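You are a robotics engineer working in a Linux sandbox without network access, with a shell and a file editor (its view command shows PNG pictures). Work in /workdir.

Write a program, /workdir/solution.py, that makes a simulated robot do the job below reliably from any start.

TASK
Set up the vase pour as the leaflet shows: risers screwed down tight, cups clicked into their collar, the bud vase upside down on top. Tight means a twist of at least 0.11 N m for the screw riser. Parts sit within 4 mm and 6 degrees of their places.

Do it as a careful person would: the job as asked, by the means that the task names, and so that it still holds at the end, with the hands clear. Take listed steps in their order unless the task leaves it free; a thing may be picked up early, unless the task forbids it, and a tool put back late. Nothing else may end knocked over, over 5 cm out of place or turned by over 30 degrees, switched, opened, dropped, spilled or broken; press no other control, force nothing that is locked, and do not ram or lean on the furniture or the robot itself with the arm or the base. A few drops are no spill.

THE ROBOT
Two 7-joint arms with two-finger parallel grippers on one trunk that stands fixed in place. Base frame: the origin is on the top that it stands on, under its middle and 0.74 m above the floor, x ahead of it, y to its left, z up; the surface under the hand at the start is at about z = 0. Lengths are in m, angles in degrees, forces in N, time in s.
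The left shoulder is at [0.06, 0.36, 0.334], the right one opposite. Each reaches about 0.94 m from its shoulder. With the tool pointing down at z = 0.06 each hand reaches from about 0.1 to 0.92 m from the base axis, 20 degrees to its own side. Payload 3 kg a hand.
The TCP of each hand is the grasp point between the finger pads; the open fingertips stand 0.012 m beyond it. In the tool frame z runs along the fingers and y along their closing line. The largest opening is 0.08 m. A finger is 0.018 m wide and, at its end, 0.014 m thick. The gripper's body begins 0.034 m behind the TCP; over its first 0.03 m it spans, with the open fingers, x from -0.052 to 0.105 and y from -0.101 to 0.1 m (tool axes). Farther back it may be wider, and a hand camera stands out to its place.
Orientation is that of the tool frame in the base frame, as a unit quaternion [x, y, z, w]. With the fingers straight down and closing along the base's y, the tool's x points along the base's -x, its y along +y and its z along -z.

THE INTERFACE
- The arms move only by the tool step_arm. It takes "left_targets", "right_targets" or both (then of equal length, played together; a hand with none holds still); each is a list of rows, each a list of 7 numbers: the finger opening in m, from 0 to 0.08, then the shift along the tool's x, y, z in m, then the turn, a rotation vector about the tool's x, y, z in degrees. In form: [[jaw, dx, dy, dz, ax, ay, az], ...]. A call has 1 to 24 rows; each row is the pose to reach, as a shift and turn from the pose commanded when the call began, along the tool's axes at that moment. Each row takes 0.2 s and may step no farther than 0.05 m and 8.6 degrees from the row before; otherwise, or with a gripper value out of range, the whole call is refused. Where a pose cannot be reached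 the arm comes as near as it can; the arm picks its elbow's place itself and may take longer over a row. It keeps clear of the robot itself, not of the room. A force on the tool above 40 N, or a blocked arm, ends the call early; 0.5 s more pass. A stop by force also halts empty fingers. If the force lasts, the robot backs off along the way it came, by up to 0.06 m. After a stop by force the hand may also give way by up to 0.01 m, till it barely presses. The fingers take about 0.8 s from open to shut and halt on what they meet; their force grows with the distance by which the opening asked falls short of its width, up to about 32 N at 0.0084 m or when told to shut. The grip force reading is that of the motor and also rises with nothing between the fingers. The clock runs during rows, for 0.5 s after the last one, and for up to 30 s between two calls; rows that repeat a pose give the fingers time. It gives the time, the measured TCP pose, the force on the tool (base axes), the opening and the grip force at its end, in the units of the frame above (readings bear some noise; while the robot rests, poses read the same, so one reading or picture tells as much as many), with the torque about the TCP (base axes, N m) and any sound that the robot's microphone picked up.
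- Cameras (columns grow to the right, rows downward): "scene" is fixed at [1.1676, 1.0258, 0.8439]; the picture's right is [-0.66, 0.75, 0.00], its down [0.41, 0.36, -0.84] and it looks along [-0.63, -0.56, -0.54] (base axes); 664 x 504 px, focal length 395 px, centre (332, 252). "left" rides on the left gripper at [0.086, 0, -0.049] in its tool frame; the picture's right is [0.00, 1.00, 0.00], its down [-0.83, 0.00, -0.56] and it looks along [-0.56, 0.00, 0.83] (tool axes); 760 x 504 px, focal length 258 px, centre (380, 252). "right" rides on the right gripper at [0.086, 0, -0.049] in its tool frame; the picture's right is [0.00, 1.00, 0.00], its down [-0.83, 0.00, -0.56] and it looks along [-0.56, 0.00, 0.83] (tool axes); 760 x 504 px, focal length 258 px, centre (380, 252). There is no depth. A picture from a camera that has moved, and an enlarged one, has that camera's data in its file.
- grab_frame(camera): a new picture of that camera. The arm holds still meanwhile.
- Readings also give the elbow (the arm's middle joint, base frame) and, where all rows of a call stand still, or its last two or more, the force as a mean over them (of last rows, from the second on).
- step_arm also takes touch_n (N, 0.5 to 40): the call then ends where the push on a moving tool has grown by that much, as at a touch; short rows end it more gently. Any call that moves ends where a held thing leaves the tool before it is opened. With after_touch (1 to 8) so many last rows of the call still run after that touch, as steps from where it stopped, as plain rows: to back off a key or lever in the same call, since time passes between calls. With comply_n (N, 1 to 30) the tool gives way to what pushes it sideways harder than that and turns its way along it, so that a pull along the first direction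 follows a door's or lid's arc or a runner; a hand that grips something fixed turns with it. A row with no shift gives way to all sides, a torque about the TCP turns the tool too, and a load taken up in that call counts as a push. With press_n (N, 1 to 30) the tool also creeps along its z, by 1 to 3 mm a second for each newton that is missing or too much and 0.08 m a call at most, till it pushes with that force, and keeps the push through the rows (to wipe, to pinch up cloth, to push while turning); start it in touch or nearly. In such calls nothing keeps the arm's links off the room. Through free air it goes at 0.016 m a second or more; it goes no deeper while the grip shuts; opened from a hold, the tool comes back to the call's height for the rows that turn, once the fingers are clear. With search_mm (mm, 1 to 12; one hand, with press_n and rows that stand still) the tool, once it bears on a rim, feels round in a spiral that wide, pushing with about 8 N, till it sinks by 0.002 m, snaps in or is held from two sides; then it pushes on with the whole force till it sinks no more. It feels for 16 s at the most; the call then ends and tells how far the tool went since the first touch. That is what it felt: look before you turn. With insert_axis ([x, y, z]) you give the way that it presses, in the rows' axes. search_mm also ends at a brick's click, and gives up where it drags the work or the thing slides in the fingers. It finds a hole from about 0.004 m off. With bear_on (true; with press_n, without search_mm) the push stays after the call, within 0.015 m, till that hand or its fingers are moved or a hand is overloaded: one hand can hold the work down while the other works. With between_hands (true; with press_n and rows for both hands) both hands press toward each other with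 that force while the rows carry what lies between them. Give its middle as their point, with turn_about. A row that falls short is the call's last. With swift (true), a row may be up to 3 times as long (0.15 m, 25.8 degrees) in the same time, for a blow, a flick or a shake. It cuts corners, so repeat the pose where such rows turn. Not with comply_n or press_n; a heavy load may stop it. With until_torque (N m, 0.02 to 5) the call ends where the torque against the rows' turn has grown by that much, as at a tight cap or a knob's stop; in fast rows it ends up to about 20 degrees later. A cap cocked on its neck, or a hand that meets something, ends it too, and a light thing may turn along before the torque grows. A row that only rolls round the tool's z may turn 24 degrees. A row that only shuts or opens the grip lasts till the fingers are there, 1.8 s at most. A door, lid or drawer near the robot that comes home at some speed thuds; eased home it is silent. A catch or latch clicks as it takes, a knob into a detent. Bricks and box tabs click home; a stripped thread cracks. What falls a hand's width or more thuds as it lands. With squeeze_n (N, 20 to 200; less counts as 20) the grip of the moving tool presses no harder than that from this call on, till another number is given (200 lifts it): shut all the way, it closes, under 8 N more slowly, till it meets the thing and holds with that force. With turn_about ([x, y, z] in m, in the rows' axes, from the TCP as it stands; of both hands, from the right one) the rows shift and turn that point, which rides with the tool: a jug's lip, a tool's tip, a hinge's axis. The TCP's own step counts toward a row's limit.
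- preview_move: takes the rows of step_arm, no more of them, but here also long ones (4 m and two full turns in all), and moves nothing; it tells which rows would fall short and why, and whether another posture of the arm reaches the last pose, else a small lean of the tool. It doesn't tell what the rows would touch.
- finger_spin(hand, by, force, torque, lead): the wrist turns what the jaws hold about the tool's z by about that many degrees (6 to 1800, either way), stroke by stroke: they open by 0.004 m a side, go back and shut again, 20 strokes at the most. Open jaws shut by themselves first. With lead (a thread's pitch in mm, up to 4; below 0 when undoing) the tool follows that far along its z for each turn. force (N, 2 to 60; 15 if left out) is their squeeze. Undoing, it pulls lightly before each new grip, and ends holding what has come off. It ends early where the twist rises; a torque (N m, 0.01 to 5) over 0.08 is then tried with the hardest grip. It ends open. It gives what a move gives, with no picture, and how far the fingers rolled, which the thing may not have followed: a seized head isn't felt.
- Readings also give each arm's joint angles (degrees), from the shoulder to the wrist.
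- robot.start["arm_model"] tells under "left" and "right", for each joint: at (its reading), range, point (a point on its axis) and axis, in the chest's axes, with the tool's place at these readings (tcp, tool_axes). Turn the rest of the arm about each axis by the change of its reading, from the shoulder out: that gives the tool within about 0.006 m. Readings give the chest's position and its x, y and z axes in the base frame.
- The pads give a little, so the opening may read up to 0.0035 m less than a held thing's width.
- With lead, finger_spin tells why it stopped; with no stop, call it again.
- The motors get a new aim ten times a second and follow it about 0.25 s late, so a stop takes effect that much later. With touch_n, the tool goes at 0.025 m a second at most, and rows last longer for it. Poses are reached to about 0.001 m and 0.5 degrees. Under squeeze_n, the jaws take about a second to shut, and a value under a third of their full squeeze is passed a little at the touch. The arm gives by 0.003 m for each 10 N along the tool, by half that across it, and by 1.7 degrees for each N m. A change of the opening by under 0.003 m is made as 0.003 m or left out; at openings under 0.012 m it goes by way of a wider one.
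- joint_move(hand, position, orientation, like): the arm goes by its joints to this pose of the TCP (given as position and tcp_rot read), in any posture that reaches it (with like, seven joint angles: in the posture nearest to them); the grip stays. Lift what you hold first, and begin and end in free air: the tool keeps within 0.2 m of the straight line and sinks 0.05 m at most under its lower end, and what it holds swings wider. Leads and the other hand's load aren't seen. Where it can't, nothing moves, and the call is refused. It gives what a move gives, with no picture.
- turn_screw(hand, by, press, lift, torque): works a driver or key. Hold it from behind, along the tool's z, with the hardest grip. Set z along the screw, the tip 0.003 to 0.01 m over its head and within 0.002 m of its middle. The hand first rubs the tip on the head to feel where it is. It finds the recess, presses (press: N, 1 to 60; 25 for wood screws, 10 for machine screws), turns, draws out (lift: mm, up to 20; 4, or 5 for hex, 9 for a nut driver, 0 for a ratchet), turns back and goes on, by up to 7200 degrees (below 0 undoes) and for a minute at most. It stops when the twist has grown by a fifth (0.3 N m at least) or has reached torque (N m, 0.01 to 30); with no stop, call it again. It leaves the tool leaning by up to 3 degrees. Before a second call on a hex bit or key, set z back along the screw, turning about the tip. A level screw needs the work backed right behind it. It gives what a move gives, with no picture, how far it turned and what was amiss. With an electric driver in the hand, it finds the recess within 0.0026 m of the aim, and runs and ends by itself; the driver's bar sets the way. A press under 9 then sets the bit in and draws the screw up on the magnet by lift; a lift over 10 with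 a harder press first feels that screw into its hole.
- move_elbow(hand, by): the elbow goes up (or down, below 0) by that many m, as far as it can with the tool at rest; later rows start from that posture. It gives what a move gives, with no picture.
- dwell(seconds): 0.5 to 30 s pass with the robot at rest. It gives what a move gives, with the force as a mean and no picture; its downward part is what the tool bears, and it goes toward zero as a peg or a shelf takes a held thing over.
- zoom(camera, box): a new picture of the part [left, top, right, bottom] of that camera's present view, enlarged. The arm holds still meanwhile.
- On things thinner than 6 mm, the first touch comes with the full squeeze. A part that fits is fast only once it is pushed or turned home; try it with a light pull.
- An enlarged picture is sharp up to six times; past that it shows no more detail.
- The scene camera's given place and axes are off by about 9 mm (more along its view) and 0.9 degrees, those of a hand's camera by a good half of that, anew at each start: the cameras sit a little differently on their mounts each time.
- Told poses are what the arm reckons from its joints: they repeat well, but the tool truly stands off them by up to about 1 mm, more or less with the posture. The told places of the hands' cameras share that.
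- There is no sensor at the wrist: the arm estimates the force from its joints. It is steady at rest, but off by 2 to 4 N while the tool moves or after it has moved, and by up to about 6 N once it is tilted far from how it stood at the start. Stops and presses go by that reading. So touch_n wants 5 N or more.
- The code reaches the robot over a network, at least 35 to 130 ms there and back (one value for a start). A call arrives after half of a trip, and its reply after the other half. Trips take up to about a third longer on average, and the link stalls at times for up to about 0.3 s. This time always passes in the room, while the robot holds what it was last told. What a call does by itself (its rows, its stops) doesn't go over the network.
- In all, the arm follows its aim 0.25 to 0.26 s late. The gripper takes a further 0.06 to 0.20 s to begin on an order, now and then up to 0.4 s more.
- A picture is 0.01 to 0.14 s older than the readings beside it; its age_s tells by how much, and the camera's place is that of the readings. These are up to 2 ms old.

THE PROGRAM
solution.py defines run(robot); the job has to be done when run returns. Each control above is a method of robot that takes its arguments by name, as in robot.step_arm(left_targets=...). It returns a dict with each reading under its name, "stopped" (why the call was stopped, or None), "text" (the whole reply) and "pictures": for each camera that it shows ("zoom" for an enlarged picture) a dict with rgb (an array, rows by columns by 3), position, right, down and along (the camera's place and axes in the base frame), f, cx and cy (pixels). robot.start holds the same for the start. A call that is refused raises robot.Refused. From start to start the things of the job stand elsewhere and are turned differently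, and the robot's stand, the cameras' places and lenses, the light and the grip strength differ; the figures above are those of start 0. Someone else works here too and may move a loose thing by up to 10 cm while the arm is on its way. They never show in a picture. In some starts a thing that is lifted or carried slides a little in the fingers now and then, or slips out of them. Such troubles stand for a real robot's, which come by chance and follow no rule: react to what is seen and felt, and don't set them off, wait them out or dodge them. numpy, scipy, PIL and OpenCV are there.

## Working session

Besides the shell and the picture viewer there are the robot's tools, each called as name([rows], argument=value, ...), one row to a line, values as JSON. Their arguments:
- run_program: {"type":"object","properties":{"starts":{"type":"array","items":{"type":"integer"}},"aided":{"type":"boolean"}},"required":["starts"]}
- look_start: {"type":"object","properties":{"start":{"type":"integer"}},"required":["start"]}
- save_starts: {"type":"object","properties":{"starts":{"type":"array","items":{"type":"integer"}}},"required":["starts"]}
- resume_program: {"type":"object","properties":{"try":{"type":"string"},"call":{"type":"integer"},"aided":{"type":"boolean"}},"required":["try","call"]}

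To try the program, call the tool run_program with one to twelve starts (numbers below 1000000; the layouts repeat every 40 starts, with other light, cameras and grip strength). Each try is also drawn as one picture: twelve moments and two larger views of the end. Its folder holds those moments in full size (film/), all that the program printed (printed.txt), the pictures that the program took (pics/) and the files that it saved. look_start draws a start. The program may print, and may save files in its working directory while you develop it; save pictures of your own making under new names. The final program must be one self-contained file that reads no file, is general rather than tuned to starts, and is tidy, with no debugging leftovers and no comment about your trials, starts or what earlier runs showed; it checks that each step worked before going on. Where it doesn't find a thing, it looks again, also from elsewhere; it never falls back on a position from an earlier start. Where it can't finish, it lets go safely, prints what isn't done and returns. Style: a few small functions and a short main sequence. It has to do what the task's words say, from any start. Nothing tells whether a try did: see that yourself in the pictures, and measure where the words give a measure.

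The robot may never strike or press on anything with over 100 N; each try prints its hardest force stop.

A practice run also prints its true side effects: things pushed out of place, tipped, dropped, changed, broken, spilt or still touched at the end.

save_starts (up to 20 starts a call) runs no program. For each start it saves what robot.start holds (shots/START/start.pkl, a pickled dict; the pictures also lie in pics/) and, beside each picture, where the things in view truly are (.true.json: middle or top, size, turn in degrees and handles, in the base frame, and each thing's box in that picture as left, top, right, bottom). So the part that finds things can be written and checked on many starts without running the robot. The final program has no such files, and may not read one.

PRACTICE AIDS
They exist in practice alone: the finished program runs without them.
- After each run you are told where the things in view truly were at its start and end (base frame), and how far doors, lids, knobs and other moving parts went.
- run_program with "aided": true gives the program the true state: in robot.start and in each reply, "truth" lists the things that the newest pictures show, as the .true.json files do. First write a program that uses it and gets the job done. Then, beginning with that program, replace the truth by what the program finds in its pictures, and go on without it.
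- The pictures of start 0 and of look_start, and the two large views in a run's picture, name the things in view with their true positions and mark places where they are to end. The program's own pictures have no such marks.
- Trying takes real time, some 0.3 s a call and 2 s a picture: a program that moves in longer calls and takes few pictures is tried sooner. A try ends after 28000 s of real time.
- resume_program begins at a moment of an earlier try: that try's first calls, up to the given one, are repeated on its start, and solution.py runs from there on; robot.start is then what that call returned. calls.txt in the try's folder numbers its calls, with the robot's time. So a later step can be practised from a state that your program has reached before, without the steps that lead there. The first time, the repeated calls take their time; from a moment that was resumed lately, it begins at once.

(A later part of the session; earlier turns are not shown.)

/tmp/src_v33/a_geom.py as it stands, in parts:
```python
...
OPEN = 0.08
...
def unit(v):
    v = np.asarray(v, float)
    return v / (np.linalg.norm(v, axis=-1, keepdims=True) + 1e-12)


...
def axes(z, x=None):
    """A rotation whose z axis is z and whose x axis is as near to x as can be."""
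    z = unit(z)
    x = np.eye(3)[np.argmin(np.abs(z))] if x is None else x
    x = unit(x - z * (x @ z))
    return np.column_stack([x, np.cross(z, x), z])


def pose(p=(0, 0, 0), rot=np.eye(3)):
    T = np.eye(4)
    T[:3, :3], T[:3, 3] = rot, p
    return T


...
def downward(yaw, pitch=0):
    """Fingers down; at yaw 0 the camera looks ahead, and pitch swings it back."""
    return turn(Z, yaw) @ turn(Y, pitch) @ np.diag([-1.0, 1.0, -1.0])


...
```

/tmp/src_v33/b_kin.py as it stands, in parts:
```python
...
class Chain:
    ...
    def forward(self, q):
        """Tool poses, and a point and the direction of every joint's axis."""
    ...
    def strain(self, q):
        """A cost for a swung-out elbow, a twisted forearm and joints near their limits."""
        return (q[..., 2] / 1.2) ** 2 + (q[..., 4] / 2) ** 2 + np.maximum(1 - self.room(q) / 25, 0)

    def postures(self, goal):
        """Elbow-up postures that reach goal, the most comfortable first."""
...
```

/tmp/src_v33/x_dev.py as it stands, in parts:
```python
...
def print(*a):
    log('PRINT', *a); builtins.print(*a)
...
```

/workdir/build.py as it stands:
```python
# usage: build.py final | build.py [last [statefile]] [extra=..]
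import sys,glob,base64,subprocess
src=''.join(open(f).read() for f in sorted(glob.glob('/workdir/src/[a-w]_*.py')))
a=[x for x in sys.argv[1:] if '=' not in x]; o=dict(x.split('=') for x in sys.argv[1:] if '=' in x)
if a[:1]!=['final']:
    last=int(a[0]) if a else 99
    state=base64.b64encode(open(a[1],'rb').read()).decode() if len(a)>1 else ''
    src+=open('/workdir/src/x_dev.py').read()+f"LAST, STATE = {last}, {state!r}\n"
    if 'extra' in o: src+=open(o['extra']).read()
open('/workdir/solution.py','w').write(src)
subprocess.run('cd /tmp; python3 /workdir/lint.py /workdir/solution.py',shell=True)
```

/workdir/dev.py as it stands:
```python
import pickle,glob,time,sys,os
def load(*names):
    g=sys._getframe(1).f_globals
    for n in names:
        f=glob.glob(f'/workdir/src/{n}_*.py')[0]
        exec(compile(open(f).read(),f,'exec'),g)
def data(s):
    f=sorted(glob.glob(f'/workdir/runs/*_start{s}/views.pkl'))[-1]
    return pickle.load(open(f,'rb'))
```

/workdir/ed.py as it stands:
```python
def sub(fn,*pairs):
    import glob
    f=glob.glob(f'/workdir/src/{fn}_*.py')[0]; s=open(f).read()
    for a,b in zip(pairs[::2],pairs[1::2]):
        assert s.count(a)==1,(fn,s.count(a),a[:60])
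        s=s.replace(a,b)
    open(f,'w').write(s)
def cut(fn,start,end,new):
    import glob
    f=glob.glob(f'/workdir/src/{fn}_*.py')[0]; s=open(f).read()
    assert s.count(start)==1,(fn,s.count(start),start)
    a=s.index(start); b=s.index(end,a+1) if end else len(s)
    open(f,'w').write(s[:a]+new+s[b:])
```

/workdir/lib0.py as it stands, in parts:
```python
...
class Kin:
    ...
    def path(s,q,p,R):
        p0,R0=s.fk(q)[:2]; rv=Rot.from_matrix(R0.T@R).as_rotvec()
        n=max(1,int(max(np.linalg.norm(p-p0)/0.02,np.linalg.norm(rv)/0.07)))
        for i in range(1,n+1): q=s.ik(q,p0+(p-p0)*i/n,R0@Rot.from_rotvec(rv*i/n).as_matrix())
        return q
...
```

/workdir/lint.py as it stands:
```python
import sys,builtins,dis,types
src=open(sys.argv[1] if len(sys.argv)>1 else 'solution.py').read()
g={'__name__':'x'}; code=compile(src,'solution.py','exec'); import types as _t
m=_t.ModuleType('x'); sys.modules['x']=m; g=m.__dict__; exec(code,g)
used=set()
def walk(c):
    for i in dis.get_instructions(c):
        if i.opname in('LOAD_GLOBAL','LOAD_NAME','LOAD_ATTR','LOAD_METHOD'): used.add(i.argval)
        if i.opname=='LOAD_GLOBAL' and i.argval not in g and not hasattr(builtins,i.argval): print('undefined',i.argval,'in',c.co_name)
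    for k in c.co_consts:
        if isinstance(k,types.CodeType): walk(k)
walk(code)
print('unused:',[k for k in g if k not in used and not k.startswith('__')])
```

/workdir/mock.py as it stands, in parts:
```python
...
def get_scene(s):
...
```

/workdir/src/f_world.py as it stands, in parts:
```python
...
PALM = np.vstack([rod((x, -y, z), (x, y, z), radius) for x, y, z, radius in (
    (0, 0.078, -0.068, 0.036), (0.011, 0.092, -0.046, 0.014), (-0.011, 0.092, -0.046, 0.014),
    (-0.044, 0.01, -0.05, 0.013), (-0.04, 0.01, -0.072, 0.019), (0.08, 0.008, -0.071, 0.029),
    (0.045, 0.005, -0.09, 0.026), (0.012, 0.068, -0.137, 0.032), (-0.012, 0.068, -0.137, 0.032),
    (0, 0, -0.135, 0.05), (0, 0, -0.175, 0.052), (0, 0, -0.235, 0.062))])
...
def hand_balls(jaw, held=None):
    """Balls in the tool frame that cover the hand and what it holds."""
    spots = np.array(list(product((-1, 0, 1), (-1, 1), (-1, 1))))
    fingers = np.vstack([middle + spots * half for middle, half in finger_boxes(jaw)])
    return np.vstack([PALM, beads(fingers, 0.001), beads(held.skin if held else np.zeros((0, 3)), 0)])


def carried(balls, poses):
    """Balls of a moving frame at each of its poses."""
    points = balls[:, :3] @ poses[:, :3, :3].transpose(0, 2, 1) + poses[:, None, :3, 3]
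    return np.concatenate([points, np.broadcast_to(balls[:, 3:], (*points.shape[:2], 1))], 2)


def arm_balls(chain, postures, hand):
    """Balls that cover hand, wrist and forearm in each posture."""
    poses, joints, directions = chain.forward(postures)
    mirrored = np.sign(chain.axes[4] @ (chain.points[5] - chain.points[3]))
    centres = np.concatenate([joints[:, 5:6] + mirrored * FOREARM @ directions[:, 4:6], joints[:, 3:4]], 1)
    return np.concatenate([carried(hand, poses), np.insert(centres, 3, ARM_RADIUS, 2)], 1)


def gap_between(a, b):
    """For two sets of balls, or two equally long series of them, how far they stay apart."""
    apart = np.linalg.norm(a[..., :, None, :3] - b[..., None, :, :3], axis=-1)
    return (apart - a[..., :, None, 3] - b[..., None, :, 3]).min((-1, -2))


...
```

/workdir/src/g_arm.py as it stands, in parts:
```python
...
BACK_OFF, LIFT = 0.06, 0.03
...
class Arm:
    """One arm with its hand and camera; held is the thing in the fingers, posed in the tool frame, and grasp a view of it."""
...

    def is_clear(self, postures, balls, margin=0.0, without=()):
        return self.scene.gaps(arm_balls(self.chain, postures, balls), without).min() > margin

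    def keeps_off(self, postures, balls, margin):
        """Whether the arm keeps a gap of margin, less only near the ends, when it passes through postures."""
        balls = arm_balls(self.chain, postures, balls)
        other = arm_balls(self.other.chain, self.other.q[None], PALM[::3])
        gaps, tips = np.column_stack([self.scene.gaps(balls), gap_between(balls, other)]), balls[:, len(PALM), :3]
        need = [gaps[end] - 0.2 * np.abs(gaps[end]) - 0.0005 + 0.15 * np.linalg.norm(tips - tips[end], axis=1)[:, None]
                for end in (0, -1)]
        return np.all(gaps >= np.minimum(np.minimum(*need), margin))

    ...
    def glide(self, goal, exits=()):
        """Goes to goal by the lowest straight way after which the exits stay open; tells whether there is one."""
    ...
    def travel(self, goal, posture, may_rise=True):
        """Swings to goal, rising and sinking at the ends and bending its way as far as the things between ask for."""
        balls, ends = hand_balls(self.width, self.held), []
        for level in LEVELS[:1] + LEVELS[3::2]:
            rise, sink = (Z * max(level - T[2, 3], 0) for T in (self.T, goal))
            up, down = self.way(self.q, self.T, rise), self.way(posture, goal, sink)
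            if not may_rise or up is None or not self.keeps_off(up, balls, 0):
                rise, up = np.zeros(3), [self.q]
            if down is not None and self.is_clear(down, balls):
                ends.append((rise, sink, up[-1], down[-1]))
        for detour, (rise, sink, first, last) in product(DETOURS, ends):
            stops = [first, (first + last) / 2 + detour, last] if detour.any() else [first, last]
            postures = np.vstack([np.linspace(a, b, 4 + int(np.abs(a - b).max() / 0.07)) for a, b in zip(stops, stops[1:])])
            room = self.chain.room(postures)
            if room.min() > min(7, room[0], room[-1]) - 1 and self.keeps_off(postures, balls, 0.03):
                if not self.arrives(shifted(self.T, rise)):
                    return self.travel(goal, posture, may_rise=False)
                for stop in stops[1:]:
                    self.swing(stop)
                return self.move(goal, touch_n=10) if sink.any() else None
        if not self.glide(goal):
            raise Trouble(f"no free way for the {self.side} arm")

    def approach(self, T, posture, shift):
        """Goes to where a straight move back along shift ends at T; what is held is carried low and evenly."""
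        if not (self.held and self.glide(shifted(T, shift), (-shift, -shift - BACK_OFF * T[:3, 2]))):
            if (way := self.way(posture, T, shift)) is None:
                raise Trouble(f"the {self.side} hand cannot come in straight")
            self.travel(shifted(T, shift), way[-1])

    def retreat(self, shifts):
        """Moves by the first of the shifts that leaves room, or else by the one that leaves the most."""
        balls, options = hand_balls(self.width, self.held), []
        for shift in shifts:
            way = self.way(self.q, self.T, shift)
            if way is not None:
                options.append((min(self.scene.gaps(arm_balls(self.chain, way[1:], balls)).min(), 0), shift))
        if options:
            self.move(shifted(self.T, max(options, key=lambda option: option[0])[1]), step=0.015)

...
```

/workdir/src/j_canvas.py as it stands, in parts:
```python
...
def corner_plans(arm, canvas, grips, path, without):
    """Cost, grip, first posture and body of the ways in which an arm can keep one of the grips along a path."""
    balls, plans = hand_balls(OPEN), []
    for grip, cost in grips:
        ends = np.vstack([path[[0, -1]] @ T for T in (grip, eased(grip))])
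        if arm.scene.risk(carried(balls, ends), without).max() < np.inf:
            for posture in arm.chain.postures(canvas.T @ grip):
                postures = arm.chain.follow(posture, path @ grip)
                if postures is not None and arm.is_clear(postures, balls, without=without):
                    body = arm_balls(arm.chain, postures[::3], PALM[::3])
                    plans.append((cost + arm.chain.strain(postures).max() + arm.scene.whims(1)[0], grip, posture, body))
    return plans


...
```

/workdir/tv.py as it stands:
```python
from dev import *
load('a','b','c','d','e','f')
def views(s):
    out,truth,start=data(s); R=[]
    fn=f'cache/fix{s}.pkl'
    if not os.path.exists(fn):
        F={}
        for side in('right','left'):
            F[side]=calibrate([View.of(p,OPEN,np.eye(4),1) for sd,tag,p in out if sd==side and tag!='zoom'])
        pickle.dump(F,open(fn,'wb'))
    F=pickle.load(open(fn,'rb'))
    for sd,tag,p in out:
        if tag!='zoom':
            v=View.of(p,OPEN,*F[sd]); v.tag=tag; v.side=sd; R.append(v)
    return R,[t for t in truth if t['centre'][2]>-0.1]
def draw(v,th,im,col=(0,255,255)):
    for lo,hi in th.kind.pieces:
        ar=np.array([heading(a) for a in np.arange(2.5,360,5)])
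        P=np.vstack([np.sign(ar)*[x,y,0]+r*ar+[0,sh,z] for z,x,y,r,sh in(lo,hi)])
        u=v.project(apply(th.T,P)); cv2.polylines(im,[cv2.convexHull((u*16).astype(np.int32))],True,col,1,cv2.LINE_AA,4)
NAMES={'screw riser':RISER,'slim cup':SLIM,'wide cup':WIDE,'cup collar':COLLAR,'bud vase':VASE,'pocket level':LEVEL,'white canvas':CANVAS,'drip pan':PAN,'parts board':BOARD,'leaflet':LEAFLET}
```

resume_program(try="033_start25", call=630)

```text
start 25: the program ran to its end; ended at 1948 s after 34 calls; force stops 0; side effects: none; picture: runs/036_start25/film.png
truly, at the start (base frame, m): drip pan middle [0.532, -0.034, 0.014], turned 100.0 degrees; white canvas middle [0.641, 0.278, 0.045], turned 90.0 degrees; pocket level middle [0.507, -0.238, 0.023], turned -26.0 degrees; wide cup middle [0.372, 0.255, 0.038], turned -54.0 degrees; bud vase middle [0.473, 0.364, 0.061], turned 99.0 degrees; screw riser middle [0.624, -0.379, 0.026], turned 58.0 degrees; screw riser middle [0.738, -0.309, 0.017], turned 177.0 degrees; screw riser middle [0.518, -0.31, 0.026], turned 154.0 degrees; screw riser middle [0.672, -0.211, 0.017], turned 137.0 degrees; cup collar middle [0.539, -0.391, 0.022], turned 83.0 degrees; slim cup middle [0.634, -0.281, 0.026], turned 64.0 degrees; parts board middle [0.574, -0.344, 0.005], turned 86.0 degrees; parts board middle [0.591, 0.277, 0.025], turned 90.0 degrees; leaflet middle [0.254, -0.063, 0.133], turned 83.0 degrees; paint-stained t-shirt middle [0.34, -0.585, 0.054], its own corners (two of the hem, then the upper outer ends) [[0.319, -0.679, 0.002], [0.323, -0.642, 0.001], [0.418, -0.683, 0.021], [0.356, -0.68, 0.002]], the middle of its top edge [0.339, -0.536, 0.099], 12% lying open
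truly, at the end (base frame, m): drip pan middle [0.532, -0.036, 0.014], turned 98.0 degrees; white canvas middle [0.533, -0.035, 0.057], turned 98.0 degrees; pocket level middle [0.545, -0.113, 0.079], turned 8.0 degrees; wide cup middle [0.532, -0.034, 0.102], turned -56.0 degrees; bud vase middle [0.532, -0.035, 0.214], turned -78.0 degrees; screw riser middle [0.502, -0.104, 0.035], turned 20.0 degrees; screw riser middle [0.485, 0.022, 0.035], turned -156.0 degrees; screw riser middle [0.561, 0.033, 0.035], turned -149.0 degrees; screw riser middle [0.578, -0.094, 0.035], turned 131.0 degrees; cup collar middle [0.532, -0.034, 0.142], turned 98.0 degrees; slim cup middle [0.532, -0.034, 0.201], turned -179.0 degrees; leaflet middle [0.254, -0.063, 0.133], turned 83.0 degrees; paint-stained t-shirt middle [0.34, -0.585, 0.054], its own corners (two of the hem, then the upper outer ends) [[0.319, -0.679, 0.002], [0.323, -0.642, 0.001], [0.418, -0.683, 0.021], [0.356, -0.68, 0.002]], the middle of its top edge [0.339, -0.536, 0.099], 12% lying open; parts board middle [0.574, -0.344, 0.005], turned 86.0 degrees
Setback: no free way for the left arm
Looking again: no free way for the left arm
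Looking again: no free way for the left arm
Looking again: no free way for the left arm
Setback: no free way for the left arm
Looking again: no free way for the left arm
Looking again: no free way for the left arm
Looking again: no free way for the left arm
Setback: no free way for the left arm
Looking again: no free way for the left arm
Looking again: no free way for the left arm
Looking again: no free way for the left arm
Setback: no free way for the left arm
Looking again: no free way for the left arm
Looking again: no free way for the left arm
Looking again: no free way for the left arm
Setback: no free way for the left arm
Looking again: no free way for the left arm
Looking again: no free way for the left arm
Looking again: no free way for the left arm
Setback: no free way for the left arm
Looking again: no free way for the left arm
Looking again: no free way for the left arm
Looking again: no free way for the left arm
Setback: no free way for the left arm
Looking again: no free way for the left arm
Looking again: no free way for the left arm
Looking again: no free way for the left arm
Setback: no free way for the left arm
Looking again: no free way for the left arm
Looking again: no free way for the left arm
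Looking again: no free way for the left arm
Setback: no free way for the left arm
Not done: vase
```

```bash
cd /workdir; head -12 runs/036_start25/log.txt | cut -c1-900; cat mo.txt | uniq -c | cut -c5-150 | grep -v carry
```

```text
0|0 === STEP 10 vase cpu 2
1|1676    step_arm  l [518.3 -90.3 288.5] w80.0 F[2.8, -0.8, -0.3] ['left hand out of reach, approached as far as the arm can: row 4 (row 4: the arm would meet the other arm; short by 0.021 m and 0.0 degrees)'] 
1|1676 PRINT Setback: no free way for the left arm
1|1676 === STEP 10 vase cpu 9
2|1685    step_arm  l [518.2 -90.3 288.3] w80.0 F[3.2, -0.6, -0.4] ['left hand out of reach, approached as far as the arm can: row 1 (row 1: the arm would meet the other arm; short by 0.021 m and 0.0 degrees)'] 
2|1685 PRINT Looking again: no free way for the left arm
3|1693    step_arm  l [518.2 -90.3 288.3] w80.0 F[3.1, -0.6, 0.0] ['left hand out of reach, approached as far as the arm can: row 1 (row 1: the arm would meet the other arm; short by 0.021 m and 0.0 degrees)'] 
3|1693 PRINT Looking again: no free way for the left arm
4|1702    step_arm  l [518.2 -90.3 288.3] w80.0 F[3.4, -0.7, -0.4] ['left hand out of reach, approached as far as the arm can: row 1 (row 1: the arm would meet the other arm; short by 0.021 m and 0.0 degrees)'] 
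4|1702 PRINT Looking again: no free way for the left arm
4|1702 survey 
     pan [532.8 -33.9 10.0] tilt 0.0 yaw 99.4 
  1 0 sim 1212 s, calls 289, pics 100, cpu 30 built 10
  1 1 sim 1210 s, calls 293, pics 102, cpu 38 built 10
  1 2 sim 1201 s, calls 287, pics 100, cpu 22 built 10
  1 Setback: no room to handle the riser
  1 3 sim 1261 s, calls 322, pics 120, cpu 52 built 10
  1 Setback: no room to handle the riser
  1 4 sim 1283 s, calls 333, pics 120, cpu 92 built 10
  1 5 sim 1180 s, calls 278, pics 92, cpu 26 built 10
  1 Setback: no room to handle the riser
  1 6 sim 1209 s, calls 291, pics 102, cpu 31 built 10
  1 7 sim 1253 s, calls 318, pics 118, cpu 41 built 10
  1 8 sim 1215 s, calls 293, pics 102, cpu 37 built 10
  1 Setback: no room to handle the riser
  1 9 sim 1246 s, calls 319, pics 120, cpu 40 built 10
  1 10 sim 1213 s, calls 299, pics 100, cpu 27 built 10
  1 Setback: no room to handle the riser
  1 11 sim 1248 s, calls 311, pics 112, cpu 43 built 10
  1 12 sim 1254 s, calls 317, pics 118, cpu 40 built 10
  1 13 sim 1227 s, calls 301, pics 102, cpu 41 built 10
  1 14 sim 1173 s, calls 277, pics 92, cpu 35 built 10
  3 Setback: no room to handle the riser
  1 15 sim 1305 s, calls 348, pics 130, cpu 36 built 10
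  2 Setback: no room to handle the riser
  1 16 sim 1317 s, calls 351, pics 136, cpu 37 built 10
  1 20 sim 1164 s, calls 271, pics 92, cpu 21 built 10
  1 Setback: the wide cup is in the way
  1 21 sim 1231 s, calls 305, pics 110, cpu 27 built 10
  1 22 sim 1226 s, calls 303, pics 102, cpu 44 built 10
  1 23 sim 1243 s, calls 310, pics 110, cpu 44 built 10
  1 24 sim 1224 s, calls 306, pics 108, cpu 28 built 10
  1 25 sim 1186 s, calls 286, pics 100, cpu 29 built 10
  1 Setback: no room to handle the riser
  1 27 sim 1239 s, calls 313, pics 110, cpu 29 built 10
  1 29 sim 1239 s, calls 307, pics 110, cpu 41 built 10
  1 30 sim 1283 s, calls 335, pics 126, cpu 98 built 10
  1 31 sim 1181 s, calls 281, pics 92, cpu 31 built 10
```

```bash
cd /workdir; cat > t56.py <<'E'
from pv import *
import mock
sc=mock.get_scene(25)
class R: start=pickle.load(open(f'shots/25/start.pkl','rb'))
arms=[Arm(R,k,sc) for k in('right','left')]; arms[0].other,arms[1].other=arms[::-1]
a=arms[1]
for rest in (pose((0.42,-0.46,0.34),downward(0)),pose((0.481,-0.44,0.313),axes((-0.38,0,-0.93),np.array((-0.93,0,0.38))))):
 qo=arms[0].chain.postures(rest)[0]
 for z in(0.2885,0.22):
  T=pose((0.5183,-0.0903,z),axes((0.25,0.96,-0.13),np.array((0.03,0.13,0.99))))
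  print(z,[ (round(gap_between(arm_balls(a.chain,q[None],hand_balls(OPEN)),arm_balls(arms[0].chain,qo[None],PALM[::3]))[0],3), round(gap_between(arm_balls(a.chain,q[None],hand_balls(OPEN)),arm_balls(arms[0].chain,qo[None],PALM))[0],3)) for q in a.chain.postures(T)])
E
python3 t56.py 2>&1 | tail -70 | sed 's/np.float64//g' | cut -c1-200
```

```text
0.2885 [((0.031), (0.01)), ((0.031), (0.008)), ((0.031), (0.012)), ((0.031), (0.006)), ((0.031), (0.014)), ((0.031), (0.006)), ((0.031), (0.008))]
0.22 [((0.061), (0.04)), ((0.058), (0.037)), ((0.065), (0.045)), ((0.073), (0.055)), ((0.058), (0.037))]
0.2885 [((0.001), (-0.017)), ((0.001), (-0.017)), ((0.001), (-0.017)), ((0.001), (-0.017)), ((0.001), (-0.017)), ((0.001), (-0.017)), ((0.001), (-0.017))]
0.22 [((0.05), (0.041)), ((0.05), (0.037)), ((0.05), (0.041)), ((0.05), (0.041)), ((0.05), (0.037))]
```

```bash
cd /workdir; cat > /tmp/e.py <<'E'
import sys; sys.path.insert(0,'/workdir')
from ed import *
cut('g','    def is_clear(self','        need = [gaps','''    def gaps(self, postures, balls, without=()):
        """For each posture, how far the arm stays from the desk, from each obstacle and from the other arm."""
        balls, other = arm_balls(self.chain, postures, balls), arm_balls(self.other.chain, self.other.q[None], PALM[::3])
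        return np.column_stack([self.scene.gaps(balls, without), gap_between(balls, other) - 0.025])

    def is_clear(self, postures, balls, margin=0.0, without=()):
        return self.gaps(postures, balls, without).min() > margin

    def keeps_off(self, postures, balls, margin):
        """Whether the arm keeps a gap of margin, less only near the ends, when it passes through postures."""
        gaps, tips = self.gaps(postures, balls), carried(balls, self.chain.forward(postures)[0])[:, len(PALM), :3]
''')
sub('g','if not may_rise or up is None or not self.keeps_off(up, balls, 0):','if not may_rise or up is None or not (self.keeps_off(up, balls, 0) and self.is_clear(up[-1:], balls)):',
'''        if not self.glide(goal):
            raise''','''        if not self.glide(goal):
            self.edge_away(balls)
            raise''','''    def approach(self, T''','''    def edge_away(self, balls):
        """Moves a little way toward where the arm has most room, so that the next plan begins from there."""
        def crowding(shift):
            way = self.way(self.q, self.T, shift)
            return np.inf if way is None else np.exp(-self.gaps(way[-1:], balls) / 0.02).sum() + self.chain.strain(way[-1])

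        self.retreat(sorted(BACK_OFF * unit([v for v in product((-1, 0, 1), (-1, 0, 1), (0, 1)) if any(v)]), key=crowding))

    def approach(self, T''',
'options.append((min(self.scene.gaps(arm_balls(self.chain, way[1:], balls)).min(), 0), shift))','options.append((min(self.gaps(way[1:], balls).min(), 0), shift))')
sub('j','postures is not None and arm.is_clear(postures, balls, without=without):','postures is not None and arm.scene.gaps(arm_balls(arm.chain, postures, balls), without).min() > 0:')
E
python3 /tmp/e.py; python3 build.py 99 /tmp/st25.pkl; grep -n "retreat\|is_clear\|can_leave" src/[a-k]*.py | cut -c1-170
```

```text
unused: []
src/g_arm.py:77:    def is_clear(self, postures, balls, margin=0.0, without=()):
src/g_arm.py:91:    def can_leave(self, posture, T, exits, balls, margin=0.0, without=()):
src/g_arm.py:93:        return all(way is not None and self.is_clear(way, balls, margin, without) for way in ways)
src/g_arm.py:97:        return next((q for q in self.chain.postures(T) if self.can_leave(q, T, exits, balls, margin, without)), None)
src/g_arm.py:122:                if self.can_leave(postures[-1], goal, exits, balls[:0]):
src/g_arm.py:135:            if not may_rise or up is None or not (self.keeps_off(up, balls, 0) and self.is_clear(up[-1:], balls)):
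src/g_arm.py:137:            if down is not None and self.is_clear(down, balls):
src/g_arm.py:159:        self.retreat(sorted(BACK_OFF * unit([v for v in product((-1, 0, 1), (-1, 0, 1), (0, 1)) if any(v)]), key=crowding))
src/g_arm.py:168:    def retreat(self, shifts):
src/i_handle.py:207:    arm.retreat([-BACK_OFF * arm.T[:3, 2], BACK_OFF * unit(Z - arm.T[:3, 2]), BACK_OFF * Z])
src/i_handle.py:264:                return arm.retreat([BACK_OFF * Z - 0.02 * way, BACK_OFF * Z])
src/j_canvas.py:127:            arm.retreat([BACK_OFF * Z, -BACK_OFF * arm.T[:3, 2]])
src/k_job.py:190:            arm.retreat([LIFT * Z])
src/k_job.py:192:        elif not arm.is_clear(arm.q[None], hand_balls(OPEN), 0.015):
```

```bash
cd /workdir; sed -i 's/gap_between(balls, other) - 0.025/gap_between(balls, other) - 0.012/' src/g_arm.py; python3 build.py 99 /tmp/st25.pkl; (nohup bash -c "python3 mock.py 0 1 2 3 4 5 6 7 8 9 10 11 12 13 14 15 16 20 21 22 23 24 25 26 27 28 29 30 31" > mo.txt 2>&1 &)
```

```text
unused: []
```

resume_program(try="033_start25", call=630)

```text
start 25: the program ran to its end; ended at 1739 s after 37 calls; force stops 0; side effects: none; picture: runs/037_start25/film.png
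truly, at the start (base frame, m): drip pan middle [0.532, -0.034, 0.014], turned 100.0 degrees; white canvas middle [0.641, 0.278, 0.045], turned 90.0 degrees; pocket level middle [0.507, -0.238, 0.023], turned -26.0 degrees; wide cup middle [0.372, 0.255, 0.038], turned -54.0 degrees; bud vase middle [0.473, 0.364, 0.061], turned 99.0 degrees; screw riser middle [0.624, -0.379, 0.026], turned 58.0 degrees; screw riser middle [0.738, -0.309, 0.017], turned 177.0 degrees; screw riser middle [0.518, -0.31, 0.026], turned 154.0 degrees; screw riser middle [0.672, -0.211, 0.017], turned 137.0 degrees; cup collar middle [0.539, -0.391, 0.022], turned 83.0 degrees; slim cup middle [0.634, -0.281, 0.026], turned 64.0 degrees; parts board middle [0.574, -0.344, 0.005], turned 86.0 degrees; parts board middle [0.591, 0.277, 0.025], turned 90.0 degrees; leaflet middle [0.254, -0.063, 0.133], turned 83.0 degrees; paint-stained t-shirt middle [0.34, -0.585, 0.054], its own corners (two of the hem, then the upper outer ends) [[0.319, -0.679, 0.002], [0.323, -0.642, 0.001], [0.418, -0.683, 0.021], [0.356, -0.68, 0.002]], the middle of its top edge [0.339, -0.536, 0.099], 12% lying open
truly, at the end (base frame, m): drip pan middle [0.532, -0.036, 0.014], turned 98.0 degrees; white canvas middle [0.533, -0.035, 0.057], turned 98.0 degrees; pocket level middle [0.545, -0.113, 0.079], turned 8.0 degrees; wide cup middle [0.532, -0.034, 0.102], turned -56.0 degrees; bud vase middle [0.532, -0.035, 0.214], turned -78.0 degrees; screw riser middle [0.502, -0.104, 0.035], turned 20.0 degrees; screw riser middle [0.485, 0.022, 0.035], turned -156.0 degrees; screw riser middle [0.561, 0.033, 0.035], turned -149.0 degrees; screw riser middle [0.578, -0.094, 0.035], turned 131.0 degrees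; cup collar middle [0.532, -0.034, 0.142], turned 98.0 degrees; slim cup middle [0.532, -0.034, 0.201], turned -179.0 degrees; paint-stained t-shirt middle [0.34, -0.585, 0.054], its own corners (two of the hem, then the upper outer ends) [[0.319, -0.679, 0.002], [0.323, -0.642, 0.001], [0.418, -0.683, 0.021], [0.356, -0.68, 0.002]], the middle of its top edge [0.339, -0.536, 0.099], 12% lying open; parts board middle [0.591, 0.277, 0.025], turned 90.0 degrees; parts board middle [0.574, -0.344, 0.005], turned 86.0 degrees
Setback: no free way for the left arm
```

```bash
cd /workdir; while pgrep -f mock.py >/dev/null; do sleep 10; [ $SECONDS -gt 560 ] && break; done; cat mo.txt | uniq -c | cut -c5-150 | grep -v "carry\|handle the riser"
```

```text
  1 0 sim 1212 s, calls 289, pics 100, cpu 30 built 10
  1 1 sim 1210 s, calls 293, pics 102, cpu 37 built 10
  1 2 sim 1197 s, calls 285, pics 100, cpu 23 built 10
  1 3 sim 1264 s, calls 324, pics 120, cpu 48 built 10
```

```bash
cd /workdir; ps aux --sort=-%cpu | head -5 | cut -c1-160; cat mo.txt | tail -5
```

```text
USER       PID %CPU %MEM    VSZ   RSS TTY      STAT START   TIME COMMAND
root         1  0.4  0.3  67868 14984 ?        S<Ll 05:01   5:07 /process_api --firecracker-init --addr 0.0.0.0:2024 --max-ws-buffer-size 32768 --block-local-co
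root     12243  0.3  0.0      0     0 ?        I    21:21   0:31 [kdamond.0]
2 sim 1197 s, calls 285, pics 100, cpu 23 built 10
Setback: no room to handle the riser
Setback: no room to carry the canvas
   carry 0.09 turn 1 [([0.57, 0.28], 10, 'out'), ([0.68, 0.43], 10, 'out')] t 3
3 sim 1264 s, calls 324, pics 120, cpu 48 built 10
```

```bash
cd /workdir; sleep 570; wc -l mo.txt
```

```text
61 mo.txt
```

```bash
cd /workdir; for i in $(seq 55); do pgrep -f "python3.* mock.py" >/dev/null || break; sleep 10; done; cat mo.txt | uniq -c | cut -c5-150 | grep -v "   carry\|handle the riser"
```

```text
  1 0 sim 1212 s, calls 289, pics 100, cpu 30 built 10
  1 Setback: no room to carry the canvas
  1 1 sim 1210 s, calls 293, pics 102, cpu 37 built 10
  1 2 sim 1197 s, calls 285, pics 100, cpu 23 built 10
  1 Setback: no room to carry the canvas
  1 3 sim 1264 s, calls 324, pics 120, cpu 48 built 10
  1 Setback: no room to carry the canvas
  1 4 sim 1298 s, calls 341, pics 120, cpu 90 built 10
  1 5 sim 1180 s, calls 278, pics 92, cpu 25 built 10
  1 6 sim 1208 s, calls 290, pics 102, cpu 32 built 10
  1 Setback: no room to carry the canvas
  1 7 sim 1254 s, calls 319, pics 118, cpu 41 built 10
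  1 Setback: no room to carry the canvas
  1 8 sim 1213 s, calls 292, pics 102, cpu 38 built 10
  1 Setback: no room to carry the canvas
  1 9 sim 1251 s, calls 322, pics 120, cpu 43 built 10
  1 10 sim 1212 s, calls 299, pics 100, cpu 29 built 10
  1 Setback: no room to carry the canvas
  1 11 sim 1249 s, calls 311, pics 112, cpu 44 built 10
  1 Setback: no room to carry the canvas
  1 12 sim 1254 s, calls 317, pics 118, cpu 44 built 10
  1 Setback: no room to carry the canvas
  1 13 sim 1239 s, calls 306, pics 102, cpu 44 built 10
  1 14 sim 1173 s, calls 277, pics 92, cpu 38 built 10
  1 15 sim 1305 s, calls 346, pics 130, cpu 42 built 10
  1 16 sim 1335 s, calls 361, pics 144, cpu 46 built 10
  1 20 sim 1164 s, calls 271, pics 92, cpu 24 built 10
  1 Setback: the wide cup is in the way
  1 21 sim 1235 s, calls 307, pics 110, cpu 29 built 10
  1 Setback: no room to carry the canvas
  1 22 sim 1240 s, calls 309, pics 102, cpu 43 built 10
  1 Setback: no room to carry the canvas
  1 23 sim 1235 s, calls 306, pics 110, cpu 44 built 10
  1 24 sim 1226 s, calls 307, pics 108, cpu 29 built 10
  1 25 sim 1188 s, calls 287, pics 100, cpu 28 built 10
  1 26 sim 1342 s, calls 361, pics 140, cpu 35 built 10
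  1 27 sim 1239 s, calls 314, pics 110, cpu 27 built 10
  1 28 sim 1214 s, calls 299, pics 108, cpu 28 built 10
  1 Setback: no room to carry the canvas
  1 29 sim 1240 s, calls 307, pics 110, cpu 40 built 10
  1 Setback: no room to carry the canvas
  1 30 sim 1284 s, calls 335, pics 126, cpu 96 built 10
  1 31 sim 1181 s, calls 281, pics 92, cpu 29 built 10
```

```bash
cd /workdir; python3 build.py final; cp solution.py /tmp/solution_v34.py; rm -rf /tmp/src_v34; cp -r src /tmp/src_v34
```

```text
unused: ['run']
```

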